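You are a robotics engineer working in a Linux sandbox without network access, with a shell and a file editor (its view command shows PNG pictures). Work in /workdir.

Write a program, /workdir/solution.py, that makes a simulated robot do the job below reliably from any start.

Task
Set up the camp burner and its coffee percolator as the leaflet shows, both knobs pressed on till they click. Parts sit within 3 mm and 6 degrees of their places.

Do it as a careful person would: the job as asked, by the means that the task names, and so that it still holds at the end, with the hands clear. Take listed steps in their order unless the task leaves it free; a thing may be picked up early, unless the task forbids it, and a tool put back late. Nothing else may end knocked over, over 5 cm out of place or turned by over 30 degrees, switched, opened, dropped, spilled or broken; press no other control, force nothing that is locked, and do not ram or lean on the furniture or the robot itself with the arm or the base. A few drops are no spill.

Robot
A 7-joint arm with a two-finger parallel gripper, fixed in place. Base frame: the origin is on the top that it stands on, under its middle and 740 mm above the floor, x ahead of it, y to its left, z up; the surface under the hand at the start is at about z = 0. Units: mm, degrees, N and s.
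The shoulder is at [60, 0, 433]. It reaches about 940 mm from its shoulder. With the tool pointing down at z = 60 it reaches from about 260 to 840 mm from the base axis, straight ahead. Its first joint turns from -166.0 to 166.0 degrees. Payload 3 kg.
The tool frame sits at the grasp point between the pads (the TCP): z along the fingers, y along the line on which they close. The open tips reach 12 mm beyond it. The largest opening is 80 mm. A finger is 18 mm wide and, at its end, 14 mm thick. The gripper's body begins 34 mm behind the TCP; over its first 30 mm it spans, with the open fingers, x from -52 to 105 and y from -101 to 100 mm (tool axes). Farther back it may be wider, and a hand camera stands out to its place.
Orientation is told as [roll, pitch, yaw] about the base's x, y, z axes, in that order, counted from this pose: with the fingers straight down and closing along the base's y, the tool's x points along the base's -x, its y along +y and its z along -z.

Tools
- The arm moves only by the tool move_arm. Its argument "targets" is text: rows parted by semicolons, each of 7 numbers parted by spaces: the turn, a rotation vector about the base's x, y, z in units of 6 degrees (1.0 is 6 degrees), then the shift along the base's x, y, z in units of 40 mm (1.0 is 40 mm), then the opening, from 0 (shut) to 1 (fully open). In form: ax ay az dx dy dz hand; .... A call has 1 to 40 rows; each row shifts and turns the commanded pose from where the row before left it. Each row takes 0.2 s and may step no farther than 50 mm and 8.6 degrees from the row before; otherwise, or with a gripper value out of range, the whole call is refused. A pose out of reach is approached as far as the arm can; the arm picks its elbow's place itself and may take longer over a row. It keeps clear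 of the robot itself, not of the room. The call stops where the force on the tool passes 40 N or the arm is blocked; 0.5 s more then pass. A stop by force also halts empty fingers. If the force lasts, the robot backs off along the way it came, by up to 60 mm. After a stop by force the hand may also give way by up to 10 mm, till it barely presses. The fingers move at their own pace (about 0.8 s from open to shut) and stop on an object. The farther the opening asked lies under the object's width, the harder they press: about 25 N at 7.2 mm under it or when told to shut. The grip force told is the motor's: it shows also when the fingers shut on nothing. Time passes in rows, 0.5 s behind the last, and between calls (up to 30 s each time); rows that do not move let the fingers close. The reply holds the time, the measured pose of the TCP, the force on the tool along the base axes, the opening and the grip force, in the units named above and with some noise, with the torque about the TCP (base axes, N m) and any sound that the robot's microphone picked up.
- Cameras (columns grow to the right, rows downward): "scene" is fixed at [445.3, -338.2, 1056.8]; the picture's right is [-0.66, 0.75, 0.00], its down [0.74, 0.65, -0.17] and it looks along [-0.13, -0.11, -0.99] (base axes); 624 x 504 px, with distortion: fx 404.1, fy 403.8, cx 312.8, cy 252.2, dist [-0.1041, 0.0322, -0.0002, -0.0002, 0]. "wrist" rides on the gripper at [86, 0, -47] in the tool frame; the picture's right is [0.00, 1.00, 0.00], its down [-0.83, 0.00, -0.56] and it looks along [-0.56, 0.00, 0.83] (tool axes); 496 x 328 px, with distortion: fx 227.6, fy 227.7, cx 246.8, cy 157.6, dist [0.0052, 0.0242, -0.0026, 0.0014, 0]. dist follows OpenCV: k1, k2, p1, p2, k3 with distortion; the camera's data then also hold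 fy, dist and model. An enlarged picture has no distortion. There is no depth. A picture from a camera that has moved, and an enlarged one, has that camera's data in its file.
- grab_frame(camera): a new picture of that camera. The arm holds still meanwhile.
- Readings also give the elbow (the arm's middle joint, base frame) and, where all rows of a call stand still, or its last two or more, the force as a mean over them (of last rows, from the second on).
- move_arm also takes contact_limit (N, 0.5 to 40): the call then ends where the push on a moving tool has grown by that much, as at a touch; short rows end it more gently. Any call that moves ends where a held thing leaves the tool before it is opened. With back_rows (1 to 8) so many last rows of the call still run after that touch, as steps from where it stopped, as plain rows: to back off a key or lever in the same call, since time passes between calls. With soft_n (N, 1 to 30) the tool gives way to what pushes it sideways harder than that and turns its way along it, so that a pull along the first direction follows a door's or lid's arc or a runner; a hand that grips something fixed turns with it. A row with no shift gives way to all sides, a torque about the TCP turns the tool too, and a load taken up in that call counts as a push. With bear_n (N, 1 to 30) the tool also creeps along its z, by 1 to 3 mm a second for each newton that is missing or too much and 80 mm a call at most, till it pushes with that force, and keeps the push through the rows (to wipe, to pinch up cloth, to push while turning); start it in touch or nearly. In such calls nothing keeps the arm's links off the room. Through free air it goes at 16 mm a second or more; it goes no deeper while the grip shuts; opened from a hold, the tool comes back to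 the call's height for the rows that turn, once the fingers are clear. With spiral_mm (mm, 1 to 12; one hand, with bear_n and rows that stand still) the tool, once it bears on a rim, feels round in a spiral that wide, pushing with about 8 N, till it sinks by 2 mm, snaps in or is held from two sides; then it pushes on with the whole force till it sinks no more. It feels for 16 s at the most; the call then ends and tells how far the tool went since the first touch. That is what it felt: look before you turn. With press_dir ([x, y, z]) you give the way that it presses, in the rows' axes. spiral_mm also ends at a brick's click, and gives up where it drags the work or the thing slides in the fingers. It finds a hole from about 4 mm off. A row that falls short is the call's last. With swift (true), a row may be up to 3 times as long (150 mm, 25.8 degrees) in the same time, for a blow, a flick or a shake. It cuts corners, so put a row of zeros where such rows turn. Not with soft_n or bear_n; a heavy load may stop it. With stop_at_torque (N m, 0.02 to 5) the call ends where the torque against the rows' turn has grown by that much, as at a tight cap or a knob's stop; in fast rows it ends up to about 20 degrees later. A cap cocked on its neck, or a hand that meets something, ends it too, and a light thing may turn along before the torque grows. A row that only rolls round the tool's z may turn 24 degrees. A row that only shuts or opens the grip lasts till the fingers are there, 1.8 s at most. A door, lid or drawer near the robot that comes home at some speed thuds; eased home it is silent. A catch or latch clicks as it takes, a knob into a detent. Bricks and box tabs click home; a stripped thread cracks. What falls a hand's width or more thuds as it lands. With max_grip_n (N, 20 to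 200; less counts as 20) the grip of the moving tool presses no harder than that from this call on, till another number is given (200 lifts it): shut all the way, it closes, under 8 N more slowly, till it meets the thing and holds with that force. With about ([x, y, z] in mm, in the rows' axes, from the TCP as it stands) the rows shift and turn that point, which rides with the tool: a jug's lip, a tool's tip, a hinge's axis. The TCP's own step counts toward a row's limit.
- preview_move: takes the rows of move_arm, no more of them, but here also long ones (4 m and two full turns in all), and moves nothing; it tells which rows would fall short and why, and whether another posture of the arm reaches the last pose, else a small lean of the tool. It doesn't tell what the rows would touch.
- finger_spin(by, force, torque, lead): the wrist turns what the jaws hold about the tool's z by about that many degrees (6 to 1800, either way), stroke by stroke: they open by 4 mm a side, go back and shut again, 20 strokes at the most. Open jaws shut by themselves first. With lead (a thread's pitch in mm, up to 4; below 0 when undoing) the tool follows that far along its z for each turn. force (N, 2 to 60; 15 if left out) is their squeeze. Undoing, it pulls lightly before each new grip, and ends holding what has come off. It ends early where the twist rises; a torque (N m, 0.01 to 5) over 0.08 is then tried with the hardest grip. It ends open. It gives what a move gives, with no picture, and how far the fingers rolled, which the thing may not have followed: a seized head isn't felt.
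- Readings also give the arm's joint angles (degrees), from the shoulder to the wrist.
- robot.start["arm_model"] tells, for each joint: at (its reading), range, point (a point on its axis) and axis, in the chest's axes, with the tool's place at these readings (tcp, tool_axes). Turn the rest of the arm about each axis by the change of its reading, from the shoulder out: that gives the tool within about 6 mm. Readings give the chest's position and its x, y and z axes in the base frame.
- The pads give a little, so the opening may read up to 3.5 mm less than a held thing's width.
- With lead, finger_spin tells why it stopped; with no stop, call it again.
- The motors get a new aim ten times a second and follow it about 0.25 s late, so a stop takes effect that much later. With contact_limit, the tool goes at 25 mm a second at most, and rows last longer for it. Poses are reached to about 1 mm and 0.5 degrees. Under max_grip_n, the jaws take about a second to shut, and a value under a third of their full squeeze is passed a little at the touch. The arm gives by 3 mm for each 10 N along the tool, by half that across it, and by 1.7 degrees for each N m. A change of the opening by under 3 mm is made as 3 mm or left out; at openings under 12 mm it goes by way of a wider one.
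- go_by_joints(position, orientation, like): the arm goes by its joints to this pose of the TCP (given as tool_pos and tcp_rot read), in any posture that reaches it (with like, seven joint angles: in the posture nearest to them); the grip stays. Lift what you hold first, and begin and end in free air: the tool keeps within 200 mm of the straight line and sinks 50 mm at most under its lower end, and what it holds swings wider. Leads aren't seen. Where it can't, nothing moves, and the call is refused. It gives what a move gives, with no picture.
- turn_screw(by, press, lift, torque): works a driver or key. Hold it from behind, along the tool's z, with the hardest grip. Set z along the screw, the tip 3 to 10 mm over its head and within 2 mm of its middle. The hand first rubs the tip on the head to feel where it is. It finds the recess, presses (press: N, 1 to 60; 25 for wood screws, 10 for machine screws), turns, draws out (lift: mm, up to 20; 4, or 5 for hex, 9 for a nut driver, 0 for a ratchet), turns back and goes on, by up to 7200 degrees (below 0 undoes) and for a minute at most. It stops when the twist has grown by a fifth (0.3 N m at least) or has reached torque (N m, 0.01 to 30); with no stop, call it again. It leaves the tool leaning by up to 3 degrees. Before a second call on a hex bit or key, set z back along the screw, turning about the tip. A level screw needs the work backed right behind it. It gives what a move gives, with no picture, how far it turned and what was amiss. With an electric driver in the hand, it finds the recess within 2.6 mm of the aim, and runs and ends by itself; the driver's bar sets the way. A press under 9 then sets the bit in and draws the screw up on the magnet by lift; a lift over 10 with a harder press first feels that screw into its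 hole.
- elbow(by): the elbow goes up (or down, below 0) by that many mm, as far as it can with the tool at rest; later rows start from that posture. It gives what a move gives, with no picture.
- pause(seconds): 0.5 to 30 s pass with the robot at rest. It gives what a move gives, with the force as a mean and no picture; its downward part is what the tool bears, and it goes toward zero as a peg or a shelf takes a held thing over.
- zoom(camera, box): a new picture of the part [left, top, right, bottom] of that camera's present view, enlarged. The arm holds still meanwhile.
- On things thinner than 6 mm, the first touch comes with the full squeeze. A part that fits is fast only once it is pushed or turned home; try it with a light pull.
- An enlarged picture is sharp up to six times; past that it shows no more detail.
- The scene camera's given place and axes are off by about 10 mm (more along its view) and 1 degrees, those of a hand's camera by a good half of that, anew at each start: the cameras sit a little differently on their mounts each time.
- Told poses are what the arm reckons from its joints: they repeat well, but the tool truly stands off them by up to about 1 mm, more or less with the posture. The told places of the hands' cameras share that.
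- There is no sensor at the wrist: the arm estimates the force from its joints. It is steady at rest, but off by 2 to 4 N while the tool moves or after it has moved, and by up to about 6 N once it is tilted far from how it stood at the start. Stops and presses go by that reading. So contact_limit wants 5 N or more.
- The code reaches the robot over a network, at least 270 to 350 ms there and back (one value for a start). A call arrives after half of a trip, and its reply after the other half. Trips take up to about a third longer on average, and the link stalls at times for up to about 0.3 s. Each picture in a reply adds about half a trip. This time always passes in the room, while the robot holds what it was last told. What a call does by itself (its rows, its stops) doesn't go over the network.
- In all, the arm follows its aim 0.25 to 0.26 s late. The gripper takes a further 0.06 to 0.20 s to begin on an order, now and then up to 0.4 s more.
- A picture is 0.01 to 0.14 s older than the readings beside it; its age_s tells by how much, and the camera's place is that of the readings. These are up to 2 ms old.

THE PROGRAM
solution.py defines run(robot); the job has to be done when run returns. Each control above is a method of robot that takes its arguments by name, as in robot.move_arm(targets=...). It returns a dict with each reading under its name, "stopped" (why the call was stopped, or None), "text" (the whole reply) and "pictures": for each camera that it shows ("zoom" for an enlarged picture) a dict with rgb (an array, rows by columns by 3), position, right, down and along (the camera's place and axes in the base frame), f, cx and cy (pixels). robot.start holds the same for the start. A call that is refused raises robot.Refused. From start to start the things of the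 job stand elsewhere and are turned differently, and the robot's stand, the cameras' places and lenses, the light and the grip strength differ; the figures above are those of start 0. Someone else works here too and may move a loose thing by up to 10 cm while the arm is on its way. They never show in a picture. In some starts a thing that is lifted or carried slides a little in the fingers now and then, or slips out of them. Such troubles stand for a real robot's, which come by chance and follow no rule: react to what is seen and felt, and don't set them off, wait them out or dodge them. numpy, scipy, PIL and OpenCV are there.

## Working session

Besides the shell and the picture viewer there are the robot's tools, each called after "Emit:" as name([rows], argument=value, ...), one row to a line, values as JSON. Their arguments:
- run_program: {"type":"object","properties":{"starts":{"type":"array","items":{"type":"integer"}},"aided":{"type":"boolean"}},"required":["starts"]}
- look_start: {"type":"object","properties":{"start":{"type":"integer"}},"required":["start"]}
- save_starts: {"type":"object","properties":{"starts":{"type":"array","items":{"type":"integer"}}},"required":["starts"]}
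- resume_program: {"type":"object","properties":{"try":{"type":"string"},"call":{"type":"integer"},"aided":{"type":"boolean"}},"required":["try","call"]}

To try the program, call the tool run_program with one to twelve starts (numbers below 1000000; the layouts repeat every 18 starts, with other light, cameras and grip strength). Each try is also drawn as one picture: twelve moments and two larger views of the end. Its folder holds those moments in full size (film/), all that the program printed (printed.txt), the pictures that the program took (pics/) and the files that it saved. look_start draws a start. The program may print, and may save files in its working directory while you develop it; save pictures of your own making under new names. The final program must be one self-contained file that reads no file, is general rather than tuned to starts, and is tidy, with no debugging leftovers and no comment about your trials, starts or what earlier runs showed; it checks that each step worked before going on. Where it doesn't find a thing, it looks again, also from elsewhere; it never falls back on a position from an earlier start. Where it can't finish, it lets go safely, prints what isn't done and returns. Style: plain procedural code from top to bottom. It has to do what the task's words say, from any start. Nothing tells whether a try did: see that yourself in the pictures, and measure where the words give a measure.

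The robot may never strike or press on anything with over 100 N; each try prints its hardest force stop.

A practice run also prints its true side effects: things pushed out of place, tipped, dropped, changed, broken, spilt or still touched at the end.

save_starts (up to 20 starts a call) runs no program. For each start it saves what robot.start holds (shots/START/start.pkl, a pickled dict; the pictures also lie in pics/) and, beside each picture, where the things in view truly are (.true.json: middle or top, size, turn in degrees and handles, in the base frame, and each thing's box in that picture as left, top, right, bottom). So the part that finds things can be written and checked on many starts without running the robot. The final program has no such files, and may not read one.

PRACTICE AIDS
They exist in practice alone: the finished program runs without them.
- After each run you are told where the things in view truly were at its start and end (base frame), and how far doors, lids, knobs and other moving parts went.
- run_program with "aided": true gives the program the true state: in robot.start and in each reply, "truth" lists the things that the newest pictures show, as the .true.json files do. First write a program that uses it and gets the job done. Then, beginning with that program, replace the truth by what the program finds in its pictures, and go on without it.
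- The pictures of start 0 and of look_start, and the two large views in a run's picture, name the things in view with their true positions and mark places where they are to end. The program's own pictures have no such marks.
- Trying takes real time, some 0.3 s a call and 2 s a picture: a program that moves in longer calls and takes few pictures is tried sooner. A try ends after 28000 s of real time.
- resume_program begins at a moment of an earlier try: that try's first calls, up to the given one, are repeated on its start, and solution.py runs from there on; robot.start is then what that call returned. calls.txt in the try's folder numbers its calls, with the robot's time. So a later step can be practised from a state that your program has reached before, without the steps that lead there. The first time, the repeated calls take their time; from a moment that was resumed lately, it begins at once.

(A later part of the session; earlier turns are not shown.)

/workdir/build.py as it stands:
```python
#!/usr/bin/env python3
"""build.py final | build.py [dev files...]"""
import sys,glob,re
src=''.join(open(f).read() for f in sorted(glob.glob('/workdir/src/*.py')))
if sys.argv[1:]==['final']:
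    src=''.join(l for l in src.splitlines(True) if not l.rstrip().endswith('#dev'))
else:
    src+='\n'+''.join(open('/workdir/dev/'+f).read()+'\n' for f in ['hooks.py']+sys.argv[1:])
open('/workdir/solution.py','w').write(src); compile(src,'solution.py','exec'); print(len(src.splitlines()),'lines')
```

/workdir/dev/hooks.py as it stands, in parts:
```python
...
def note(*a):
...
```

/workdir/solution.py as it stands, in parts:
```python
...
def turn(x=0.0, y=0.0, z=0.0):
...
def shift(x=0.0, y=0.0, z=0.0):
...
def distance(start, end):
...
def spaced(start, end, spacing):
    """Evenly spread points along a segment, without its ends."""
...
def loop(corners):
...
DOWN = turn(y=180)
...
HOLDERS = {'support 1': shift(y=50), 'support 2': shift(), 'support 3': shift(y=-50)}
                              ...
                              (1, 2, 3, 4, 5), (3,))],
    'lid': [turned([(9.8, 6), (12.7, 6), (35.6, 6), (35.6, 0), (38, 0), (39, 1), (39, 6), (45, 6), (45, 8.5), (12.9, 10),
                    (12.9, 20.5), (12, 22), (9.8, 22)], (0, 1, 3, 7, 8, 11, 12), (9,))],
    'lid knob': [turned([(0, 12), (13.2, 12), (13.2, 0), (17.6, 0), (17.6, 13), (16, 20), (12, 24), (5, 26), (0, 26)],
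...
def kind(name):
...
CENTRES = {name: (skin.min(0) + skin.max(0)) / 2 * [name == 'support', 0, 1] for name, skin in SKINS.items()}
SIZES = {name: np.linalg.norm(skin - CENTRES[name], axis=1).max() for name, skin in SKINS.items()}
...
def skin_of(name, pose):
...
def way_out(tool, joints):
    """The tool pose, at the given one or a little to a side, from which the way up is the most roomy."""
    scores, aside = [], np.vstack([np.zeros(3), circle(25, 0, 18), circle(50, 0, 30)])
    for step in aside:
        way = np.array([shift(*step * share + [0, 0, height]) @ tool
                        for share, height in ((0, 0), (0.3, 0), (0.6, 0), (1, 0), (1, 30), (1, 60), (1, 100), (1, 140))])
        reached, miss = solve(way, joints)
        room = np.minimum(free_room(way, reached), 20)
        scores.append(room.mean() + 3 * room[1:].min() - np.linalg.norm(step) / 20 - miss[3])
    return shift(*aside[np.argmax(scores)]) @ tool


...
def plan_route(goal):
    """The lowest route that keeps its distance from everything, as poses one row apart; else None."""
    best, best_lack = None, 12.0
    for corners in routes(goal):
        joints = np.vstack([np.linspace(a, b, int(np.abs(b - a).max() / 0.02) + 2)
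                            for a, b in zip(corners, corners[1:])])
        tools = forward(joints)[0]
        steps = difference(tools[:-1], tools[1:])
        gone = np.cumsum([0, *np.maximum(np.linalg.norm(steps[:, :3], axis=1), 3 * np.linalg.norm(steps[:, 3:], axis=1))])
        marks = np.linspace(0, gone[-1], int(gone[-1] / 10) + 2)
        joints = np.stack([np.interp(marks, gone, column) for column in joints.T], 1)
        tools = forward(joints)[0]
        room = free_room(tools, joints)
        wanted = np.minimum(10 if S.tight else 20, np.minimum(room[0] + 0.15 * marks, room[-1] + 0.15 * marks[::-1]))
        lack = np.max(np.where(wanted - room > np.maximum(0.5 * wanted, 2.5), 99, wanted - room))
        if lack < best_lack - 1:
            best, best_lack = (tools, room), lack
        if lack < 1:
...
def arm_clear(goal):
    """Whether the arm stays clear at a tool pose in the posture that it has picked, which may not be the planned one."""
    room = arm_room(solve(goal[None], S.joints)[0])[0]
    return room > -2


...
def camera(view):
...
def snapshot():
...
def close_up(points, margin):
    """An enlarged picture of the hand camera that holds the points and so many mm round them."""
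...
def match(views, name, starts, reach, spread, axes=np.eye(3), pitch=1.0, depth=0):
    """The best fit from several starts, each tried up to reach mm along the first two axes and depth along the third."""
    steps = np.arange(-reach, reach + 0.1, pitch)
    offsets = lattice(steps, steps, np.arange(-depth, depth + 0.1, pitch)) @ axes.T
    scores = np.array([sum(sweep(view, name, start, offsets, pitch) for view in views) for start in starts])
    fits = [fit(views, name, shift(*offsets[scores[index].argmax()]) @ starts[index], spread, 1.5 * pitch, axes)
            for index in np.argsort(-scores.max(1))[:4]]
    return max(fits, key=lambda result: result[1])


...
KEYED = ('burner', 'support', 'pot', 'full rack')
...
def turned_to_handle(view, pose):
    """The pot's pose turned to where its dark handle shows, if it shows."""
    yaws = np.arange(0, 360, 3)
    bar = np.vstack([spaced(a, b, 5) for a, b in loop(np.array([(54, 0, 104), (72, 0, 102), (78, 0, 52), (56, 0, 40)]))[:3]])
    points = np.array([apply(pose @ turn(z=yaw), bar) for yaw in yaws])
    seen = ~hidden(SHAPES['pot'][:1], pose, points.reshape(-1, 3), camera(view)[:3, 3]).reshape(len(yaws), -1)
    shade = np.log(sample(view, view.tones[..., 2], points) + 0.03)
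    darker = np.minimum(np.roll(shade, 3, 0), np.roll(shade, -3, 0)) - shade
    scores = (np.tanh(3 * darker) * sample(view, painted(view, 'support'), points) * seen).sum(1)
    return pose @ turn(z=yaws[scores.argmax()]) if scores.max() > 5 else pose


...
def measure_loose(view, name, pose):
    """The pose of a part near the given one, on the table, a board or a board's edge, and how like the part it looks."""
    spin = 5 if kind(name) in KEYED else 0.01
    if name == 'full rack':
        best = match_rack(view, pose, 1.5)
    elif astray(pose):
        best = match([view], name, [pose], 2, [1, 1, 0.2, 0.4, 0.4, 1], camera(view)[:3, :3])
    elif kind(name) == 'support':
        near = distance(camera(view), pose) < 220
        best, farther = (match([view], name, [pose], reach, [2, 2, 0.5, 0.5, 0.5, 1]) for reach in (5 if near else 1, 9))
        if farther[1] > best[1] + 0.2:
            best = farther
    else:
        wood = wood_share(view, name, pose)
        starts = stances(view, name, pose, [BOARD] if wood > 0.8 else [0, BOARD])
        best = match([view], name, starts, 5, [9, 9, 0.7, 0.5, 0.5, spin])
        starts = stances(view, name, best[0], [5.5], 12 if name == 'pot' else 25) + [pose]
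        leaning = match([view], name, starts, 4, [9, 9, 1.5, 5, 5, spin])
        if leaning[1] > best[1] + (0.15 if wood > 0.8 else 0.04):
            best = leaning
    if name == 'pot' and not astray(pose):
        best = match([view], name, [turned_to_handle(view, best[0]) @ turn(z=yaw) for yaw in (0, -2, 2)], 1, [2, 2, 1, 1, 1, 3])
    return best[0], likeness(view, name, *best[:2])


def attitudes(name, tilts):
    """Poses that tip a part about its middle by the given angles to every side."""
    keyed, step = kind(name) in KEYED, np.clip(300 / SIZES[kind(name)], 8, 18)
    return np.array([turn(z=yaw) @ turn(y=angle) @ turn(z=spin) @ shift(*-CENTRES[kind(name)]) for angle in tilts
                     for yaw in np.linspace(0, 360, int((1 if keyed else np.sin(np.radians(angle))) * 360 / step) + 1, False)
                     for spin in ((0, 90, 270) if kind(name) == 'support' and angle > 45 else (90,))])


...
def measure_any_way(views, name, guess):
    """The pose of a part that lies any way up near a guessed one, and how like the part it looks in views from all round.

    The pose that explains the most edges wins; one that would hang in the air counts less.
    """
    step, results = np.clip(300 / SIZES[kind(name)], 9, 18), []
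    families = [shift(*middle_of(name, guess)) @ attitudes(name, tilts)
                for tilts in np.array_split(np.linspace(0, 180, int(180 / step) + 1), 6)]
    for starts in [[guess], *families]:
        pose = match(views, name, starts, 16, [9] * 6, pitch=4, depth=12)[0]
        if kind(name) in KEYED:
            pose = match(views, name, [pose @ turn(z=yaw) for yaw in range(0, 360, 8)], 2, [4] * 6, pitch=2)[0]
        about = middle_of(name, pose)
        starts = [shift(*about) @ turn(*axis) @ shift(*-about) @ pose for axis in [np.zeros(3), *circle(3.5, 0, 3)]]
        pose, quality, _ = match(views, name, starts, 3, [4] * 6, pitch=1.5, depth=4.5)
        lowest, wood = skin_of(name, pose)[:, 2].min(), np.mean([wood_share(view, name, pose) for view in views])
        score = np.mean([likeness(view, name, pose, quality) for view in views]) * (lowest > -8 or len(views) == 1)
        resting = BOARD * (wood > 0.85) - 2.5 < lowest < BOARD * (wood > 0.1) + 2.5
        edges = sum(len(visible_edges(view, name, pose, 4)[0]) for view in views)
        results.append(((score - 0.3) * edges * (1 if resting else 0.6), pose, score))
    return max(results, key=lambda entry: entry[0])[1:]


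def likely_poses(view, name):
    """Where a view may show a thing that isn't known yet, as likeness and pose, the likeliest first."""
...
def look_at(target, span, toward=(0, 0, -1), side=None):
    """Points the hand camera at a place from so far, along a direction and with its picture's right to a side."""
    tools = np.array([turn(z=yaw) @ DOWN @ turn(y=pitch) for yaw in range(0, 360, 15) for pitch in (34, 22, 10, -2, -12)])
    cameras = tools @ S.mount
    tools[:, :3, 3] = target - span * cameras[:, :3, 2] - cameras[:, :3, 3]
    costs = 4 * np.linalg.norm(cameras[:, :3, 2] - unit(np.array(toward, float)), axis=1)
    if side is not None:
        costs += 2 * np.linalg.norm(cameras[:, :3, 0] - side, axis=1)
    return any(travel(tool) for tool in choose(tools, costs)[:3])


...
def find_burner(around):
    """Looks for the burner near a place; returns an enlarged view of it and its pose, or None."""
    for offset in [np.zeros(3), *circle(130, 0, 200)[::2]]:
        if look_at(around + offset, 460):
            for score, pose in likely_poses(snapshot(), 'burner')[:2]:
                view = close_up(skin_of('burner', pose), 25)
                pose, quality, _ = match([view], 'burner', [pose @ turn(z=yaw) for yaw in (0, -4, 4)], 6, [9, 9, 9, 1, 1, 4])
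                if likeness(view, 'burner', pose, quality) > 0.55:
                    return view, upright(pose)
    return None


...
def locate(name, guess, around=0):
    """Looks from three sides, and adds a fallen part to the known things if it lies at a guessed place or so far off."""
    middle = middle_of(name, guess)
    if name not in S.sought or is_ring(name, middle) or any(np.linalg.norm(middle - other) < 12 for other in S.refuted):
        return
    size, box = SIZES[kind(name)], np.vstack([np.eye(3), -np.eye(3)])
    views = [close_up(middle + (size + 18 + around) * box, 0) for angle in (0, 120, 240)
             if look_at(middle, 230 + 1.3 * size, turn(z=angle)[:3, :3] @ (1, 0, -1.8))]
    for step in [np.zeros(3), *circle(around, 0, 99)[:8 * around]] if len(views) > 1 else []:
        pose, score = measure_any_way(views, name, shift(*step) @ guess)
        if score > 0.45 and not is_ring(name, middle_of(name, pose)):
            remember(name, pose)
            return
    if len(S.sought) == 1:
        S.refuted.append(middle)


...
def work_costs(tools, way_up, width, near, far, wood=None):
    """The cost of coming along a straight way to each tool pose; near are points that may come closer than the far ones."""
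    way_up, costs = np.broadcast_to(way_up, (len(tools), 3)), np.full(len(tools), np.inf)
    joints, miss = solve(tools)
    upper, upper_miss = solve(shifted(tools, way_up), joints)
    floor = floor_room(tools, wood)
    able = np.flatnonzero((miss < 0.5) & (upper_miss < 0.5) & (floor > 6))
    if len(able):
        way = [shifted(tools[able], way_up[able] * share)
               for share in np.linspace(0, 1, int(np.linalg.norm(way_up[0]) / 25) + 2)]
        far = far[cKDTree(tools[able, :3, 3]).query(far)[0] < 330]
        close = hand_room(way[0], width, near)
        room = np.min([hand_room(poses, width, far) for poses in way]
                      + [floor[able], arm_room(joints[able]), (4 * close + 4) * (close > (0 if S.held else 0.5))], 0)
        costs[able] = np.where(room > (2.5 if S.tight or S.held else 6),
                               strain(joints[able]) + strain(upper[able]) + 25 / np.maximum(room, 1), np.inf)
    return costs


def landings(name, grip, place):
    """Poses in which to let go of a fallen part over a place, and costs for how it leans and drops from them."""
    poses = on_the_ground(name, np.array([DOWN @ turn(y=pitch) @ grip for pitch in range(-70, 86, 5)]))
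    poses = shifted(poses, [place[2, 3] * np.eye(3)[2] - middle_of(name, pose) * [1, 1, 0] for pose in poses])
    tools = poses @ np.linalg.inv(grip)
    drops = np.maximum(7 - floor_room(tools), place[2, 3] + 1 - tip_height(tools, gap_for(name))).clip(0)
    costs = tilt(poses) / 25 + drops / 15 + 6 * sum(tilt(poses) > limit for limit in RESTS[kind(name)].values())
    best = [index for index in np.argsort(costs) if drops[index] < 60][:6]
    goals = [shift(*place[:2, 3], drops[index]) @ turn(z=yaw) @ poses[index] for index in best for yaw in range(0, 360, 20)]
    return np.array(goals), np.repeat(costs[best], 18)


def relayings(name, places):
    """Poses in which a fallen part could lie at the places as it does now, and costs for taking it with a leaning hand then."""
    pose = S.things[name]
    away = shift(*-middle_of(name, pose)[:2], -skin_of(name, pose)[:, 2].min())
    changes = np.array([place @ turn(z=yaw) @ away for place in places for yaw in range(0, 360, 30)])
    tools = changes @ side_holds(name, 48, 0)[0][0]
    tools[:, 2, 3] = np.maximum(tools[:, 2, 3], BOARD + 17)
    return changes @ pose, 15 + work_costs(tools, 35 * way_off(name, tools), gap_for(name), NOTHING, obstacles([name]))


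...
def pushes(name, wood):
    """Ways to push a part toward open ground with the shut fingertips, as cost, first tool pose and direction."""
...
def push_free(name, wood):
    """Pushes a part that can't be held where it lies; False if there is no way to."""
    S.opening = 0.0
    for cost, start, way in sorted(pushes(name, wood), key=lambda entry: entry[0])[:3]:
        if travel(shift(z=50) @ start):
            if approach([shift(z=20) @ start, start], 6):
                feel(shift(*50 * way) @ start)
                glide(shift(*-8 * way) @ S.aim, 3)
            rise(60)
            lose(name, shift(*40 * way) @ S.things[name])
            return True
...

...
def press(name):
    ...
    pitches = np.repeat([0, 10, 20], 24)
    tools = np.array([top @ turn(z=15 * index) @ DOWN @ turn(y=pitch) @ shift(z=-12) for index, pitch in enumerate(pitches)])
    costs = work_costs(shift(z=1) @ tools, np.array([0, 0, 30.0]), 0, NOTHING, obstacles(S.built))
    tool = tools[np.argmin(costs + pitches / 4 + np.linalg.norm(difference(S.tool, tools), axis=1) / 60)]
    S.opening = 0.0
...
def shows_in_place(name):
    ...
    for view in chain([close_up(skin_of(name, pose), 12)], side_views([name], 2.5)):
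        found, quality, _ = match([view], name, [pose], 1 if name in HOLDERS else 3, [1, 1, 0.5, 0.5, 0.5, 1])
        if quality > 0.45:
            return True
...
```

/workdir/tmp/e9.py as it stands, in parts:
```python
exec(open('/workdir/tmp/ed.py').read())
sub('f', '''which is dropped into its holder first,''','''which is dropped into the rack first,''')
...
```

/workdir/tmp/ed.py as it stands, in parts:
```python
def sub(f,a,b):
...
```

```bash
cd /workdir; cat tmp/ed.py; cat > tmp/e50.py <<'E'
exec(open('/workdir/tmp/ed.py').read())
sub('b','''(38, 0), (39, 1), (39, 6), (45, 6), (45, 8.5), (12.9, 10),
                    (12.9, 20.5), (12, 22), (9.8, 22)]''','''(38, 0), (39, 1), (39, 6), (45, 6), (45, 8.5),
                    (12.9, 10), (12.9, 20.5), (12, 22), (9.8, 22)]''')
sub('c','''    for step in aside:
        way = np.array([shift(*step * share + [0, 0, height]) @ tool
                        for share, height in ((0, 0), (0.3, 0), (0.6, 0), (1, 0), (1, 30), (1, 60), (1, 100), (1, 140))])
''','''    stages = (0, 0), (0.3, 0), (0.6, 0), (1, 0), (1, 30), (1, 60), (1, 100), (1, 140)
    for step in aside:
        way = np.array([shift(*step * share + [0, 0, height]) @ tool for share, height in stages])
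''')
sub('c','''        gone = np.cumsum([0, *np.maximum(np.linalg.norm(steps[:, :3], axis=1), 3 * np.linalg.norm(steps[:, 3:], axis=1))])
''','''        lengths = np.maximum(np.linalg.norm(steps[:, :3], axis=1), 3 * np.linalg.norm(steps[:, 3:], axis=1))
        gone = np.cumsum([0, *lengths])
''')
sub('c','Whether the arm stays clear at a tool pose in the posture that it has picked, which may not be the planned one.','Whether the arm stays clear at a tool pose in the posture that it has picked, planned or not.')
sub('d','The best fit from several starts, each tried up to reach mm along the first two axes and depth along the third.','The best fit from several starts, each tried up to reach mm along two of the axes and depth along the third.')
sub('d','''    yaws = np.arange(0, 360, 3)
    bar = np.vstack([spaced(a, b, 5) for a, b in loop(np.array([(54, 0, 104), (72, 0, 102), (78, 0, 52), (56, 0, 40)]))[:3]])
''','''    yaws, corners = np.arange(0, 360, 3), np.array([(54, 0, 104), (72, 0, 102), (78, 0, 52), (56, 0, 40)])
    bar = np.vstack([spaced(a, b, 5) for a, b in zip(corners, corners[1:])])
''')
sub('d',"The pose of a part near the given one, on the table, a board or a board's edge, and how like the part it looks.","The pose of a part near the given one, on the table, a board or its edge, and how like the part it looks.")
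sub('d','''        near = distance(camera(view), pose) < 220
        best, farther = (match([view], name, [pose], reach, [2, 2, 0.5, 0.5, 0.5, 1]) for reach in (5 if near else 1, 9))
''','''        reaches = 5 if distance(camera(view), pose) < 220 else 1, 9
        best, farther = (match([view], name, [pose], reach, [2, 2, 0.5, 0.5, 0.5, 1]) for reach in reaches)
''')
sub('d','''        best = match([view], name, [turned_to_handle(view, best[0]) @ turn(z=yaw) for yaw in (0, -2, 2)], 1, [2, 2, 1, 1, 1, 3])
''','''        starts = [turned_to_handle(view, best[0]) @ turn(z=yaw) for yaw in (0, -2, 2)]
        best = match([view], name, starts, 1, [2, 2, 1, 1, 1, 3])
''')
sub('d','''    keyed, step = kind(name) in KEYED, np.clip(300 / SIZES[kind(name)], 8, 18)
    return np.array([turn(z=yaw) @ turn(y=angle) @ turn(z=spin) @ shift(*-CENTRES[kind(name)]) for angle in tilts
                     for yaw in np.linspace(0, 360, int((1 if keyed else np.sin(np.radians(angle))) * 360 / step) + 1, False)
''','''    step = np.clip(300 / SIZES[kind(name)], 8, 18)
    girths = [360 if kind(name) in KEYED else 360 * np.sin(np.radians(angle)) for angle in tilts]
    return np.array([turn(z=yaw) @ turn(y=angle) @ turn(z=spin) @ shift(*-CENTRES[kind(name)])
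                     for angle, girth in zip(tilts, girths) for yaw in np.linspace(0, 360, int(girth / step) + 1, False)
''')
sub('d','The pose of a part that lies any way up near a guessed one, and how like the part it looks in views from all round.','The pose of a part that lies any way up near a guessed one, and how like the part it looks in the views.')
sub('e','''    tools = np.array([turn(z=yaw) @ DOWN @ turn(y=pitch) for yaw in range(0, 360, 15) for pitch in (34, 22, 10, -2, -12)])
''','''    tools = np.array([turn(z=yaw) @ DOWN @ turn(y=pitch)
                      for yaw in range(0, 360, 15) for pitch in (34, 22, 10, -2, -12)])
''')
sub('e','''            for score, pose in likely_poses(snapshot(), 'burner')[:2]:
                view = close_up(skin_of('burner', pose), 25)
                pose, quality, _ = match([view], 'burner', [pose @ turn(z=yaw) for yaw in (0, -4, 4)], 6, [9, 9, 9, 1, 1, 4])
                note('burner %.2f %.2f' % (score, likeness''','''            for _, pose in likely_poses(snapshot(), 'burner')[:2]:
                view = close_up(skin_of('burner', pose), 25)
                starts = [pose @ turn(z=yaw) for yaw in (0, -4, 4)]
                pose, quality, _ = match([view], 'burner', starts, 6, [9, 9, 9, 1, 1, 4])
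                note('burner %.2f %.2f' % (quality, likeness''')
sub('e','Looks from three sides, and adds a fallen part to the known things if it lies at a guessed place or so far off.','Looks from three sides, and adds a fallen part to the known things if it lies as guessed or so far off.')
sub('f','The cost of coming along a straight way to each tool pose; near are points that may come closer than the far ones.','The cost of coming along a straight way to each tool pose; the near points may come closer than the far.')
sub('f','''    goals = [shift(*place[:2, 3], drops[index]) @ turn(z=yaw) @ poses[index] for index in best for yaw in range(0, 360, 20)]
''','''    goals = [shift(*place[:2, 3], drops[index]) @ turn(z=yaw) @ poses[index]
             for index in best for yaw in range(0, 360, 20)]
''')
sub('f','Poses in which a fallen part could lie at the places as it does now, and costs for taking it with a leaning hand then.','Poses in which a fallen part could lie at the places as it does now, and costs for taking it from there.')
sub('f','''    tools = np.array([top @ turn(z=15 * index) @ DOWN @ turn(y=pitch) @ shift(z=-12) for index, pitch in enumerate(pitches)])
''','''    tools = np.array([top @ turn(z=15 * index) @ DOWN @ turn(y=pitch) @ shift(z=-12)
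                      for index, pitch in enumerate(pitches)])
''')
sub('f','''    for cost, start, way in sorted(pushes(name, wood), key=lambda entry: entry[0])[:3]:
        note('PUSH', name, way.round(1), start[:3, 3].round(), '%.1f' % cost)  #dev''','''    for _, start, way in sorted(pushes(name, wood), key=lambda entry: entry[0])[:3]:
        note('PUSH', name, way.round(1), start[:3, 3].round())  #dev''')
sub('f','''        found, quality, _ = match([view], name, [pose], 1 if name in HOLDERS else 3, [1, 1, 0.5, 0.5, 0.5, 1])
        note('check',''','''        _, quality, _ = match([view], name, [pose], 1 if name in HOLDERS else 3, [1, 1, 0.5, 0.5, 0.5, 1])
        found = match([view], name, [pose], 1 if name in HOLDERS else 3, [1, 1, 0.5, 0.5, 0.5, 1])[0]  #dev
        note('check',''')
E
python3 tmp/e50.py; ./build.py final;  awk 'length>120{print FNR": "length": "$0}' solution.py; python3 -c "import solution"; ./build.py; cat tools_sum.py | head -40
```

```text
def sub(f,a,b):
    f='/workdir/src/'+{'a':'a_geometry','b':'b_models','c':'c_arm','d':'d_vision','e':'e_find','f':'f_job'}[f]+'.py'
    s=open(f).read(); assert s.count(a)>=1,(f,a); assert s.count(a)==1,('many',f,a); open(f,'w').write(s.replace(a,b))
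1909 lines
2011 lines
import pickle, json, numpy as np, cv2
ims=[]
for s in range(18):
    d=pickle.load(open(f'shots/{s}/start.pkl','rb'))
    sc=d['pictures']['scene']
    print('=====',s,d['tool_pos'],d['tcp_rot'],sc['position'],sc['along'],sc['right'],sc['f'],sc['rgb'].shape, d['pictures']['wrist']['rgb'].shape, d['pictures']['wrist']['f'])
    T={}
    for c in ('scene','wrist'):
        for t in json.load(open(f'shots/{s}/pics/000_{c}.true.json'))['things']:
            T[(t['name'],tuple(t['centre']))]=t
    for k,t in sorted(T.items()):
        print('  ',t['name'],t['centre'],t.get('size'),'yaw',t.get('yaw'),'tilt',t.get('tilt'),t.get('foot_top_z'), 'r=%.0f'%np.hypot(*t['centre'][:2]), {k:v for k,v in t.items() if k not in ('name','centre','size','yaw','tilt','foot_top_z','box')} or '')
    im=sc['rgb'].copy(); cv2.putText(im,str(s),(10,30),0,1,(255,255,0),2)
    ims.append(cv2.resize(im,(624,504)))
for k in range(3):
    M=np.vstack([np.hstack(ims[k*6+r*3:k*6+r*3+3]) for r in range(2)])
    cv2.imwrite(f'tmp/m{k}.png',M[:,:,::-1])
```

Emit:
run_program(starts=[101,102,103,104,105,106,107,108,109,110,111,112])

```text
start 101: the program ran to its end; ended at 882 s after 429 calls; force stops 0; side effects: none; picture: runs/053_start101/film.png
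truly, at the start (base frame, mm): camp burner middle [150.0, -481.0, 24.0], turned 93.0 degrees; burner head middle [74.0, -640.0, 21.0], turned 128.0 degrees; burner cap middle [46.0, -743.0, 16.0], turned 61.0 degrees; pot support middle [255.0, -640.0, 35.0], turned 98.0 degrees; pot support middle [205.0, -646.0, 35.0], turned 98.0 degrees; pot support middle [155.0, -653.0, 35.0], turned 98.0 degrees; coffee pot middle [100.0, -293.0, 68.0], turned 120.0 degrees; pump stem middle [158.0, -777.0, 68.0], turned 98.0 degrees; coffee basket middle [165.0, -156.0, 27.0], turned 90.0 degrees; spreader plate middle [272.0, -120.0, 14.0], turned 102.0 degrees; pot lid middle [245.0, -308.0, 19.0], turned 90.0 degrees; gas knob middle [288.0, -652.0, 16.0], turned -89.0 degrees; lid knob middle [223.0, -781.0, 21.0], turned 88.0 degrees; percolator leaflet middle [-139.0, -364.0, 133.0], turned 90.0 degrees; burner board middle [163.0, -710.0, 12.0], turned 98.0 degrees; coffee pot board middle [170.0, -248.0, 4.0], turned 90.0 degrees
truly, at the end (base frame, mm): camp burner middle [150.0, -481.0, 24.0], turned 93.0 degrees; pot support middle [152.0, -443.0, 61.0], turned 63.0 degrees; pot support middle [154.0, -519.0, 61.0], turned -57.0 degrees; pot support middle [88.0, -484.0, 61.0], turned -178.0 degrees; coffee pot middle [131.0, -471.0, 138.0], turned 93.0 degrees; pot lid middle [131.0, -482.0, 203.0], turned 90.0 degrees; gas knob middle [222.0, -477.0, 34.0], turned -82.0 degrees; lid knob middle [131.0, -482.0, 215.0], turned -92.0 degrees; burner board middle [163.0, -710.0, 12.0], turned 98.0 degrees; percolator leaflet middle [-139.0, -364.0, 133.0], turned 90.0 degrees; coffee pot board middle [170.0, -248.0, 4.0], turned 90.0 degrees

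start 102: the program ran to its end; ended at 1275 s after 555 calls; force stops 0; side effects: none; picture: runs/053_start102/film.png
truly, at the start (base frame, mm): camp burner middle [162.0, -493.0, 24.0], turned -50.0 degrees; burner head middle [109.0, -308.0, 21.0], turned 135.0 degrees; burner cap middle [-131.0, -339.0, 16.0], turned -62.0 degrees; pot support middle [-16.0, -438.0, 35.0], turned -47.0 degrees; pot support middle [21.0, -404.0, 35.0], turned -47.0 degrees; pot support middle [57.0, -370.0, 35.0], turned -47.0 degrees; coffee pot middle [364.0, -576.0, 68.0], turned -13.0 degrees; pump stem middle [56.0, -243.0, 68.0], turned 16.0 degrees; coffee basket middle [420.0, -717.0, 27.0], turned -43.0 degrees; spreader plate middle [303.0, -758.0, 14.0], turned 12.0 degrees; pot lid middle [231.0, -653.0, 19.0], turned -142.0 degrees; gas knob middle [-72.0, -305.0, 16.0], turned 172.0 degrees; lid knob middle [6.0, -191.0, 21.0], turned -35.0 degrees; burner board middle [18.0, -328.0, 12.0], turned -47.0 degrees; yellow cloth middle [-185.0, -203.0, 19.0], its own corners [[-194.0, -200.0, 1.0], [-119.0, -259.0, 6.0], [-112.0, -245.0, 23.0], [-290.0, -203.0, 1.0]], 29% lying open
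truly, at the end (base frame, mm): camp burner middle [162.0, -493.0, 24.0], turned -50.0 degrees; pot support middle [183.0, -525.0, 61.0], turned -80.0 degrees; pot support middle [135.0, -466.0, 61.0], turned 160.0 degrees; pot support middle [209.0, -453.0, 61.0], turned 40.0 degrees; coffee pot middle [183.0, -490.0, 138.0], turned -50.0 degrees; pot lid middle [176.0, -481.0, 203.0], turned -9.0 degrees; gas knob middle [107.0, -539.0, 34.0], turned 167.0 degrees; lid knob middle [176.0, -481.0, 215.0], turned -56.0 degrees; burner board middle [18.0, -328.0, 12.0], turned -47.0 degrees; percolator leaflet middle [423.0, -266.0, 133.0], turned -34.0 degrees

start 103: the program ran to its end; ended at 734 s after 385 calls; force stops 0; side effects: none; picture: runs/053_start103/film.png
truly, at the start (base frame, mm): camp burner middle [479.0, -178.0, 24.0], turned -179.0 degrees; burner head middle [175.0, -314.0, 22.0], turned -123.0 degrees; burner cap middle [164.0, -224.0, 16.0], turned -76.0 degrees; pot support middle [281.0, -337.0, 35.0], turned -8.0 degrees; pot support middle [287.0, -288.0, 35.0], turned -8.0 degrees; pot support middle [294.0, -238.0, 35.0], turned -8.0 degrees; coffee pot middle [657.0, -150.0, 68.0], turned 30.0 degrees; pump stem middle [324.0, -116.0, 68.0], turned -134.0 degrees; coffee basket middle [794.0, -215.0, 27.0], turned 0.0 degrees; spreader plate middle [803.0, -345.0, 14.0], turned -163.0 degrees; pot lid middle [642.0, -295.0, 19.0], turned 0.0 degrees; gas knob middle [174.0, -89.0, 16.0], turned -45.0 degrees; lid knob middle [247.0, -152.0, 21.0], turned -76.0 degrees; burner board middle [237.0, -230.0, 12.0], turned -8.0 degrees; yellow cloth middle [13.0, -274.0, 19.0], its own corners [[4.0,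 -279.0, 1.0], [99.0, -268.0, 6.0], [94.0, -253.0, 23.0], [-61.0, -348.0, 1.0]], 29% lying open
truly, at the end (base frame, mm): camp burner middle [479.0, -178.0, 24.0], turned -179.0 degrees; pot support middle [441.0, -174.0, 61.0], turned 151.0 degrees; pot support middle [517.0, -173.0, 61.0], turned 31.0 degrees; pot support middle [480.0, -240.0, 61.0], turned -89.0 degrees; coffee pot middle [467.0, -196.0, 138.0], turned -179.0 degrees; pot lid middle [479.0, -196.0, 203.0], turned -29.0 degrees; gas knob middle [477.0, -106.0, 34.0], turned 1.0 degrees; lid knob middle [479.0, -196.0, 215.0], turned -61.0 degrees; coffee pot board middle [702.0, -220.0, 4.0], turned 0.0 degrees; percolator leaflet middle [508.0, 75.0, 133.0], turned 3.0 degrees; burner board middle [237.0, -230.0, 12.0], turned -8.0 degrees

start 104: the program ran to its end; ended at 735 s after 390 calls; force stops 0; side effects: none; picture: runs/053_start104/film.png
truly, at the start (base frame, mm): camp burner middle [461.0, -215.0, 24.0], turned 6.0 degrees; burner head middle [206.0, -298.0, 23.0], turned -3.0 degrees; burner cap middle [140.0, -198.0, 16.0], turned -125.0 degrees; pot support middle [283.0, -312.0, 35.0], turned -3.0 degrees; pot support middle [286.0, -262.0, 35.0], turned -3.0 degrees; pot support middle [288.0, -212.0, 35.0], turned -3.0 degrees; coffee pot middle [663.0, -139.0, 68.0], turned 26.0 degrees; pump stem middle [293.0, -83.0, 68.0], turned 163.0 degrees; coffee basket middle [795.0, -214.0, 27.0], turned -4.0 degrees; spreader plate middle [760.0, -327.0, 14.0], turned 153.0 degrees; pot lid middle [638.0, -283.0, 19.0], turned -4.0 degrees; gas knob middle [229.0, -75.0, 16.0], turned -20.0 degrees; lid knob middle [224.0, -163.0, 21.0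], turned 33.0 degrees; percolator leaflet middle [505.0, 140.0, 133.0], turned 3.0 degrees; coffee pot board middle [703.0, -213.0, 4.0], turned -4.0 degrees; burner board middle [231.0, -209.0, 12.0], turned -3.0 degrees
truly, at the end (base frame, mm): camp burner middle [461.0, -215.0, 24.0], turned 6.0 degrees; pot support middle [499.0, -215.0, 61.0], turned -24.0 degrees; pot support middle [424.0, -222.0, 61.0], turned -144.0 degrees; pot support middle [456.0, -153.0, 61.0], turned 96.0 degrees; coffee pot middle [470.0, -195.0, 138.0], turned 6.0 degrees; pot lid middle [459.0, -195.0, 203.0], turned -103.0 degrees; gas knob middle [468.0, -286.0, 34.0], turned -105.0 degrees; lid knob middle [459.0, -195.0, 215.0], turned 68.0 degrees; burner board middle [231.0, -209.0, 12.0], turned -3.0 degrees; percolator leaflet middle [505.0, 140.0, 133.0], turned 3.0 degrees; coffee pot board middle [703.0, -213.0, 4.0], turned -4.0 degrees

start 105: the program ran to its end; ended at 745 s after 388 calls; force stops 0; side effects: none; picture: runs/053_start105/film.png
truly, at the start (base frame, mm): camp burner middle [487.0, -193.0, 24.0], turned 130.0 degrees; burner head middle [801.0, -303.0, 21.0], turned 124.0 degrees; burner cap middle [568.0, -297.0, 16.0], turned -79.0 degrees; pot support middle [713.0, -219.0, 35.0], turned 131.0 degrees; pot support middle [675.0, -251.0, 35.0], turned 131.0 degrees; pot support middle [637.0, -284.0, 35.0], turned 131.0 degrees; coffee pot middle [289.0, -121.0, 68.0], turned 166.0 degrees; pump stem middle [578.0, -461.0, 64.0], turned -60.0 degrees; coffee basket middle [237.0, 22.0, 27.0], turned 136.0 degrees; spreader plate middle [315.0, 133.0, 14.0], turned -160.0 degrees; pot lid middle [436.0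, -2.0, 19.0], turned 94.0 degrees; gas knob middle [742.0, -410.0, 16.0], turned -129.0 degrees; lid knob middle [514.0, -361.0, 19.0], turned -149.0 degrees; percolator leaflet middle [309.0, -471.0, 133.0], turned 130.0 degrees; coffee pot board middle [306.0, -39.0, 4.0], turned 136.0 degrees; burner board middle [675.0, -328.0, 12.0], turned 131.0 degrees
truly, at the end (base frame, mm): camp burner middle [487.0, -193.0, 24.0], turned 130.0 degrees; pot support middle [466.0, -162.0, 61.0], turned 100.0 degrees; pot support middle [514.0, -219.0, 61.0], turned -20.0 degrees; pot support middle [441.0, -232.0, 61.0], turned -140.0 degrees; coffee pot middle [467.0, -195.0, 138.0], turned 129.0 degrees; pot lid middle [474.0, -203.0, 203.0], turned 42.0 degrees; gas knob middle [543.0, -147.0, 34.0], turned 120.0 degrees; lid knob middle [474.0, -203.0, 215.0], turned -35.0 degrees; percolator leaflet middle [309.0, -471.0, 133.0], turned 130.0 degrees; burner board middle [675.0, -328.0, 12.0], turned 131.0 degrees; coffee pot board middle [306.0, -39.0, 4.0], turned 136.0 degrees

start 106: the program ran to its end; ended at 857 s after 411 calls; force stops 0; side effects: none; picture: runs/053_start106/film.png
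truly, at the start (base frame, mm): camp burner middle [145.0, -485.0, 24.0], turned 90.0 degrees; burner head middle [118.0, -641.0, 21.0], turned 50.0 degrees; burner cap middle [159.0, -788.0, 16.0], turned -109.0 degrees; pot support middle [283.0, -659.0, 35.0], turned 89.0 degrees; pot support middle [233.0, -658.0, 35.0], turned 89.0 degrees; pot support middle [183.0, -657.0, 35.0], turned 89.0 degrees; coffee pot middle [42.0, -337.0, 68.0], turned 175.0 degrees; pump stem middle [23.0, -808.0, 64.0], turned 157.0 degrees; coffee basket middle [165.0, -156.0, 27.0], turned 90.0 degrees; spreader plate middle [295.0, -162.0, 14.0], turned 148.0 degrees; pot lid middle [249.0, -335.0, 19.0], turned 143.0 degrees; gas knob middle [314.0, -690.0, 16.0], turned 4.0 degrees; lid knob middle [218.0, -608.0, 21.0], turned 100.0 degrees; coffee pot board middle [170.0, -248.0, 4.0], turned 90.0 degrees
truly, at the end (base frame, mm): camp burner middle [145.0, -485.0, 24.0], turned 90.0 degrees; pot support middle [148.0, -447.0, 61.0], turned 60.0 degrees; pot support middle [148.0, -523.0, 61.0], turned -60.0 degrees; pot support middle [83.0, -486.0, 61.0], turned 180.0 degrees; coffee pot middle [127.0, -473.0, 138.0], turned 90.0 degrees; pot lid middle [127.0, -485.0, 203.0], turned 28.0 degrees; gas knob middle [217.0, -485.0, 34.0], turned 4.0 degrees; lid knob middle [127.0, -485.0, 215.0], turned 129.0 degrees; percolator leaflet middle [-169.0, -454.0, 133.0], turned 83.0 degrees; burner board middle [182.0, -714.0, 12.0], turned 89.0 degrees; coffee pot board middle [170.0, -248.0, 4.0], turned 90.0 degrees

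start 107: the program ran to its end; ended at 751 s after 404 calls; force stops 0; side effects: none; picture: runs/053_start107/film.png
truly, at the start (base frame, mm): camp burner middle [158.0, -499.0, 24.0], turned -57.0 degrees; burner head middle [-62.0, -377.0, 23.0], turned -45.0 degrees; burner cap middle [-29.0, -308.0, 16.0], turned 177.0 degrees; pot support middle [-14.0, -439.0, 35.0], turned -45.0 degrees; pot support middle [22.0, -403.0, 35.0], turned -45.0 degrees; pot support middle [57.0, -368.0, 35.0], turned -45.0 degrees; coffee pot middle [358.0, -570.0, 68.0], turned -15.0 degrees; pump stem middle [128.0, -334.0, 68.0], turned 134.0 degrees; coffee basket middle [409.0, -713.0, 27.0], turned -45.0 degrees; spreader plate middle [329.0, -788.0, 14.0], turned 71.0 degrees; pot lid middle [200.0, -681.0, 19.0], turned -52.0 degrees; gas knob middle [-72.0, -446.0, 12.0], turned 79.0 degrees; lid knob middle [90.0, -227.0, 21.0], turned -140.0 degrees; percolator leaflet middle [491.0, -330.0, 133.0], turned -47.0 degrees; coffee pot board middle [341.0, -652.0, 4.0], turned -45.0 degrees; burner board middle [16.0, -327.0, 12.0], turned -45.0 degrees
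truly, at the end (base frame, mm): camp burner middle [158.0, -499.0, 24.0], turned -57.0 degrees; pot support middle [175.0, -534.0, 61.0], turned -88.0 degrees; pot support middle [134.0, -470.0, 61.0], turned 153.0 degrees; pot support middle [210.0, -465.0, 61.0], turned 32.0 degrees; coffee pot middle [179.0, -500.0, 138.0], turned -57.0 degrees; pot lid middle [174.0, -491.0, 203.0], turned -94.0 degrees; gas knob middle [97.0, -538.0, 34.0], turned -113.0 degrees; lid knob middle [174.0, -491.0, 215.0], turned -122.0 degrees; burner board middle [16.0, -327.0, 12.0], turned -45.0 degrees; percolator leaflet middle [491.0, -330.0, 133.0], turned -47.0 degrees; coffee pot board middle [341.0, -652.0, 4.0], turned -45.0 degrees

start 108: the program ran to its end; ended at 956 s after 455 calls; force stops 1, the hardest at 40 N; side effects: none; picture: runs/053_start108/film.png
truly, at the start (base frame, mm): camp burner middle [177.0, -487.0, 24.0], turned 84.0 degrees; burner head middle [93.0, -807.0, 21.0], turned 120.0 degrees; burner cap middle [216.0, -722.0, 16.0], turned 163.0 degrees; pot support middle [268.0, -651.0, 35.0], turned 90.0 degrees; pot support middle [218.0, -651.0, 35.0], turned 90.0 degrees; pot support middle [168.0, -651.0, 35.0], turned 90.0 degrees; coffee pot middle [100.0, -293.0, 68.0], turned 120.0 degrees; pump stem middle [35.0, -670.0, 68.0], turned 177.0 degrees; coffee basket middle [165.0, -156.0, 27.0], turned 90.0 degrees; spreader plate middle [298.0, -130.0, 14.0], turned 91.0 degrees; pot lid middle [245.0, -308.0, 19.0], turned 90.0 degrees; gas knob middle [115.0, -623.0, 16.0], turned -137.0 degrees; lid knob middle [23.0, -785.0, 18.0], turned -96.0 degrees; coffee pot board middle [170.0, -248.0, 4.0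], turned 90.0 degrees
truly, at the end (base frame, mm): camp burner middle [177.0, -487.0, 24.0], turned 84.0 degrees; pot support middle [185.0, -450.0, 61.0], turned 54.0 degrees; pot support middle [177.0, -525.0, 61.0], turned -66.0 degrees; pot support middle [116.0, -481.0, 61.0], turned 173.0 degrees; coffee pot middle [160.0, -473.0, 138.0], turned 84.0 degrees; pot lid middle [159.0, -484.0, 203.0], turned -21.0 degrees; gas knob middle [249.0, -494.0, 34.0], turned 18.0 degrees; lid knob middle [159.0, -484.0, 215.0], turned 138.0 degrees; percolator leaflet middle [-132.0, -503.0, 133.0], turned 88.0 degrees; burner board middle [168.0, -708.0, 12.0], turned 90.0 degrees; coffee pot board middle [170.0, -248.0, 4.0], turned 90.0 degrees

start 109: the program ran to its end; ended at 778 s after 402 calls; force stops 0; side effects: none; picture: runs/053_start109/film.png
truly, at the start (base frame, mm): camp burner middle [506.0, 157.0, 24.0], turned 41.0 degrees; burner head middle [484.0, -18.0, 13.0], turned -148.0 degrees; burner cap middle [177.0, 63.0, 16.0], turned 60.0 degrees; pot support middle [437.0, 3.0, 35.0], turned 45.0 degrees; pot support middle [401.0, 38.0, 35.0], turned 45.0 degrees; pot support middle [366.0, 74.0, 35.0], turned 45.0 degrees; coffee pot middle [461.0, 356.0, 66.0], turned 46.0 degrees; pump stem middle [320.0, 162.0, 68.0], turned 155.0 degrees; coffee basket middle [716.0, 416.0, 27.0], turned 38.0 degrees; spreader plate middle [798.0, 362.0, 14.0], turned 114.0 degrees; pot lid middle [664.0, 234.0, 19.0], turned 111.0 degrees; gas knob middle [231.0, 27.0, 16.0], turned -174.0 degrees; lid knob middle [291.0, -49.0, 21.0], turned 22.0 degrees; percolator leaflet middle [236.0, 415.0, 133.0], turned 35.0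 degrees; burner board middle [325.0, 33.0, 12.0], turned 45.0 degrees; coffee pot board middle [646.0, 356.0, 4.0], turned 38.0 degrees
truly, at the end (base frame, mm): camp burner middle [506.0, 157.0, 24.0], turned 41.0 degrees; pot support middle [537.0, 179.0, 61.0], turned 12.0 degrees; pot support middle [481.0, 130.0, 61.0], turned -109.0 degrees; pot support middle [466.0, 203.0, 61.0], turned 132.0 degrees; coffee pot middle [504.0, 177.0, 138.0], turned 40.0 degrees; pot lid middle [496.0, 171.0, 203.0], turned 166.0 degrees; gas knob middle [554.0, 103.0, 34.0], turned 154.0 degrees; lid knob middle [496.0, 171.0, 215.0], turned 109.0 degrees; burner board middle [325.0, 34.0, 12.0], turned 45.0 degrees; percolator leaflet middle [236.0, 415.0, 133.0], turned 35.0 degrees; coffee pot board middle [646.0, 356.0, 4.0], turned 38.0 degrees

start 110: the program ran to its end; ended at 747 s after 382 calls; force stops 0; side effects: none; picture: runs/053_start110/film.png
truly, at the start (base frame, mm): camp burner middle [459.0, -204.0, 24.0], turned 4.0 degrees; burner head middle [200.0, -123.0, 21.0], turned 91.0 degrees; burner cap middle [209.0, -366.0, 13.0], turned -39.0 degrees; pot support middle [280.0, -321.0, 35.0], turned 0.0 degrees; pot support middle [280.0, -271.0, 35.0], turned 0.0 degrees; pot support middle [280.0, -221.0, 35.0], turned 0.0 degrees; coffee pot middle [650.0, -164.0, 68.0], turned 33.0 degrees; pump stem middle [287.0, -136.0, 68.0], turned 0.0 degrees; coffee basket middle [791.0, -223.0, 27.0], turned 3.0 degrees; spreader plate middle [800.0, -310.0, 14.0], turned -175.0 degrees; pot lid middle [620.0, -345.0, 19.0], turned -40.0 degrees; gas knob middle [146.0, -147.0, 16.0], turned -107.0 degrees; lid knob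 middle [277.0, -73.0, 18.0], turned 22.0 degrees; burner board middle [222.0, -222.0, 12.0], turned 0.0 degrees; yellow cloth middle [13.0, -274.0, 19.0], its own corners [[4.0, -279.0, 1.0], [99.0, -268.0, 6.0], [94.0, -253.0, 23.0], [-61.0, -348.0, 1.0]], 29% lying open
truly, at the end (base frame, mm): camp burner middle [459.0, -204.0, 24.0], turned 4.0 degrees; pot support middle [497.0, -205.0, 61.0], turned -26.0 degrees; pot support middle [422.0, -210.0, 61.0], turned -146.0 degrees; pot support middle [455.0, -142.0, 61.0], turned 95.0 degrees; coffee pot middle [468.0, -185.0, 138.0], turned 4.0 degrees; pot lid middle [458.0, -186.0, 203.0], turned 69.0 degrees; gas knob middle [465.0, -275.0, 34.0], turned -43.0 degrees; lid knob middle [458.0, -186.0, 215.0], turned 42.0 degrees; percolator leaflet middle [396.0, 88.0, 133.0], turned -1.0 degrees; burner board middle [222.0, -221.0, 12.0], turned 0.0 degrees; coffee pot board middle [699.0, -232.0, 4.0], turned 3.0 degrees

start 111: the program ran to its end; ended at 713 s after 383 calls; force stops 0; side effects: none; picture: runs/053_start111/film.png
truly, at the start (base frame, mm): camp burner middle [142.0, -489.0, 24.0], turned 95.0 degrees; burner head middle [269.0, -722.0, 23.0], turned 90.0 degrees; burner cap middle [139.0, -809.0, 16.0], turned 72.0 degrees; pot support middle [278.0, -645.0, 35.0], turned 90.0 degrees; pot support middle [228.0, -645.0, 35.0], turned 90.0 degrees; pot support middle [178.0, -645.0, 35.0], turned 90.0 degrees; coffee pot middle [116.0, -297.0, 68.0], turned 118.0 degrees; pump stem middle [93.0, -638.0, 68.0], turned 90.0 degrees; coffee basket middle [187.0, -163.0, 27.0], turned 88.0 degrees; spreader plate middle [283.0, -199.0, 14.0], turned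 88.0 degrees; pot lid middle [292.0, -329.0, 19.0], turned 124.0 degrees; gas knob middle [228.0, -806.0, 16.0], turned 59.0 degrees; lid knob middle [73.0, -701.0, 21.0], turned 134.0 degrees; percolator leaflet middle [-139.0, -576.0, 133.0], turned 80.0 degrees; coffee pot board middle [188.0, -255.0, 4.0], turned 88.0 degrees; burner board middle [178.0, -703.0, 12.0], turned 90.0 degrees
truly, at the end (base frame, mm): camp burner middle [142.0, -489.0, 24.0], turned 95.0 degrees; pot support middle [143.0, -451.0, 61.0], turned 65.0 degrees; pot support middle [150.0, -526.0, 61.0], turned -55.0 degrees; pot support middle [82.0, -495.0, 61.0], turned -175.0 degrees; coffee pot middle [124.0, -479.0, 138.0], turned 94.0 degrees; pot lid middle [125.0, -491.0, 203.0], turned -8.0 degrees; gas knob middle [214.0, -483.0, 34.0], turned -26.0 degrees; lid knob middle [125.0, -491.0, 215.0], turned -43.0 degrees; percolator leaflet middle [-139.0, -576.0, 133.0], turned 80.0 degrees; burner board middle [178.0, -702.0, 12.0], turned 90.0 degrees; coffee pot board middle [188.0, -255.0, 4.0], turned 88.0 degrees

start 112: the program ran to its end; ended at 709 s after 364 calls; force stops 0; side effects: none; picture: runs/053_start112/film.png
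truly, at the start (base frame, mm): camp burner middle [455.0, -215.0, 24.0], turned 131.0 degrees; burner head middle [681.0, -468.0, 21.0], turned 89.0 degrees; burner cap middle [725.0, -388.0, 16.0], turned 148.0 degrees; pot support middle [671.0, -277.0, 35.0], turned 130.0 degrees; pot support middle [633.0, -309.0, 35.0], turned 130.0 degrees; pot support middle [595.0, -341.0, 35.0], turned 130.0 degrees; coffee pot middle [278.0, -137.0, 68.0], turned 165.0 degrees; pump stem middle [462.0, -426.0, 64.0], turned 49.0 degrees; coffee basket middle [227.0, 6.0, 27.0], turned 135.0 degrees; spreader plate middle [260.0, 138.0, 10.0], turned -155.0 degrees; pot lid middle [391.0, -45.0, 19.0], turned 135.0 degrees; gas knob middle [737.0, -307.0, 16.0], turned 30.0 degrees; lid knob middle [582.0, -515.0, 21.0], turned -9.0 degrees; coffee pot board middle [296.0, -55.0, 4.0], turned 135.0 degrees; burner board middle [632.0, -385.0, 12.0], turned 130.0 degrees; percolator leaflet middle [184.0, -394.0, 133.0], turned 122.0 degrees
truly, at the end (base frame, mm): camp burner middle [455.0, -215.0, 24.0], turned 132.0 degrees; pot support middle [433.0, -184.0, 61.0], turned 102.0 degrees; pot support middle [483.0, -241.0, 61.0], turned -18.0 degrees; pot support middle [410.0, -255.0, 61.0], turned -139.0 degrees; coffee pot middle [435.0, -219.0, 138.0], turned 132.0 degrees; pot lid middle [442.0, -228.0, 203.0], turned -151.0 degrees; gas knob middle [509.0, -167.0, 34.0], turned 43.0 degrees; lid knob middle [442.0, -228.0, 215.0], turned 110.0 degrees; burner board middle [632.0, -385.0, 12.0], turned 130.0 degrees; percolator leaflet middle [184.0, -394.0, 133.0], turned 122.0 degrees; coffee pot board middle [296.0, -55.0, 4.0], turned 135.0 degrees
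```

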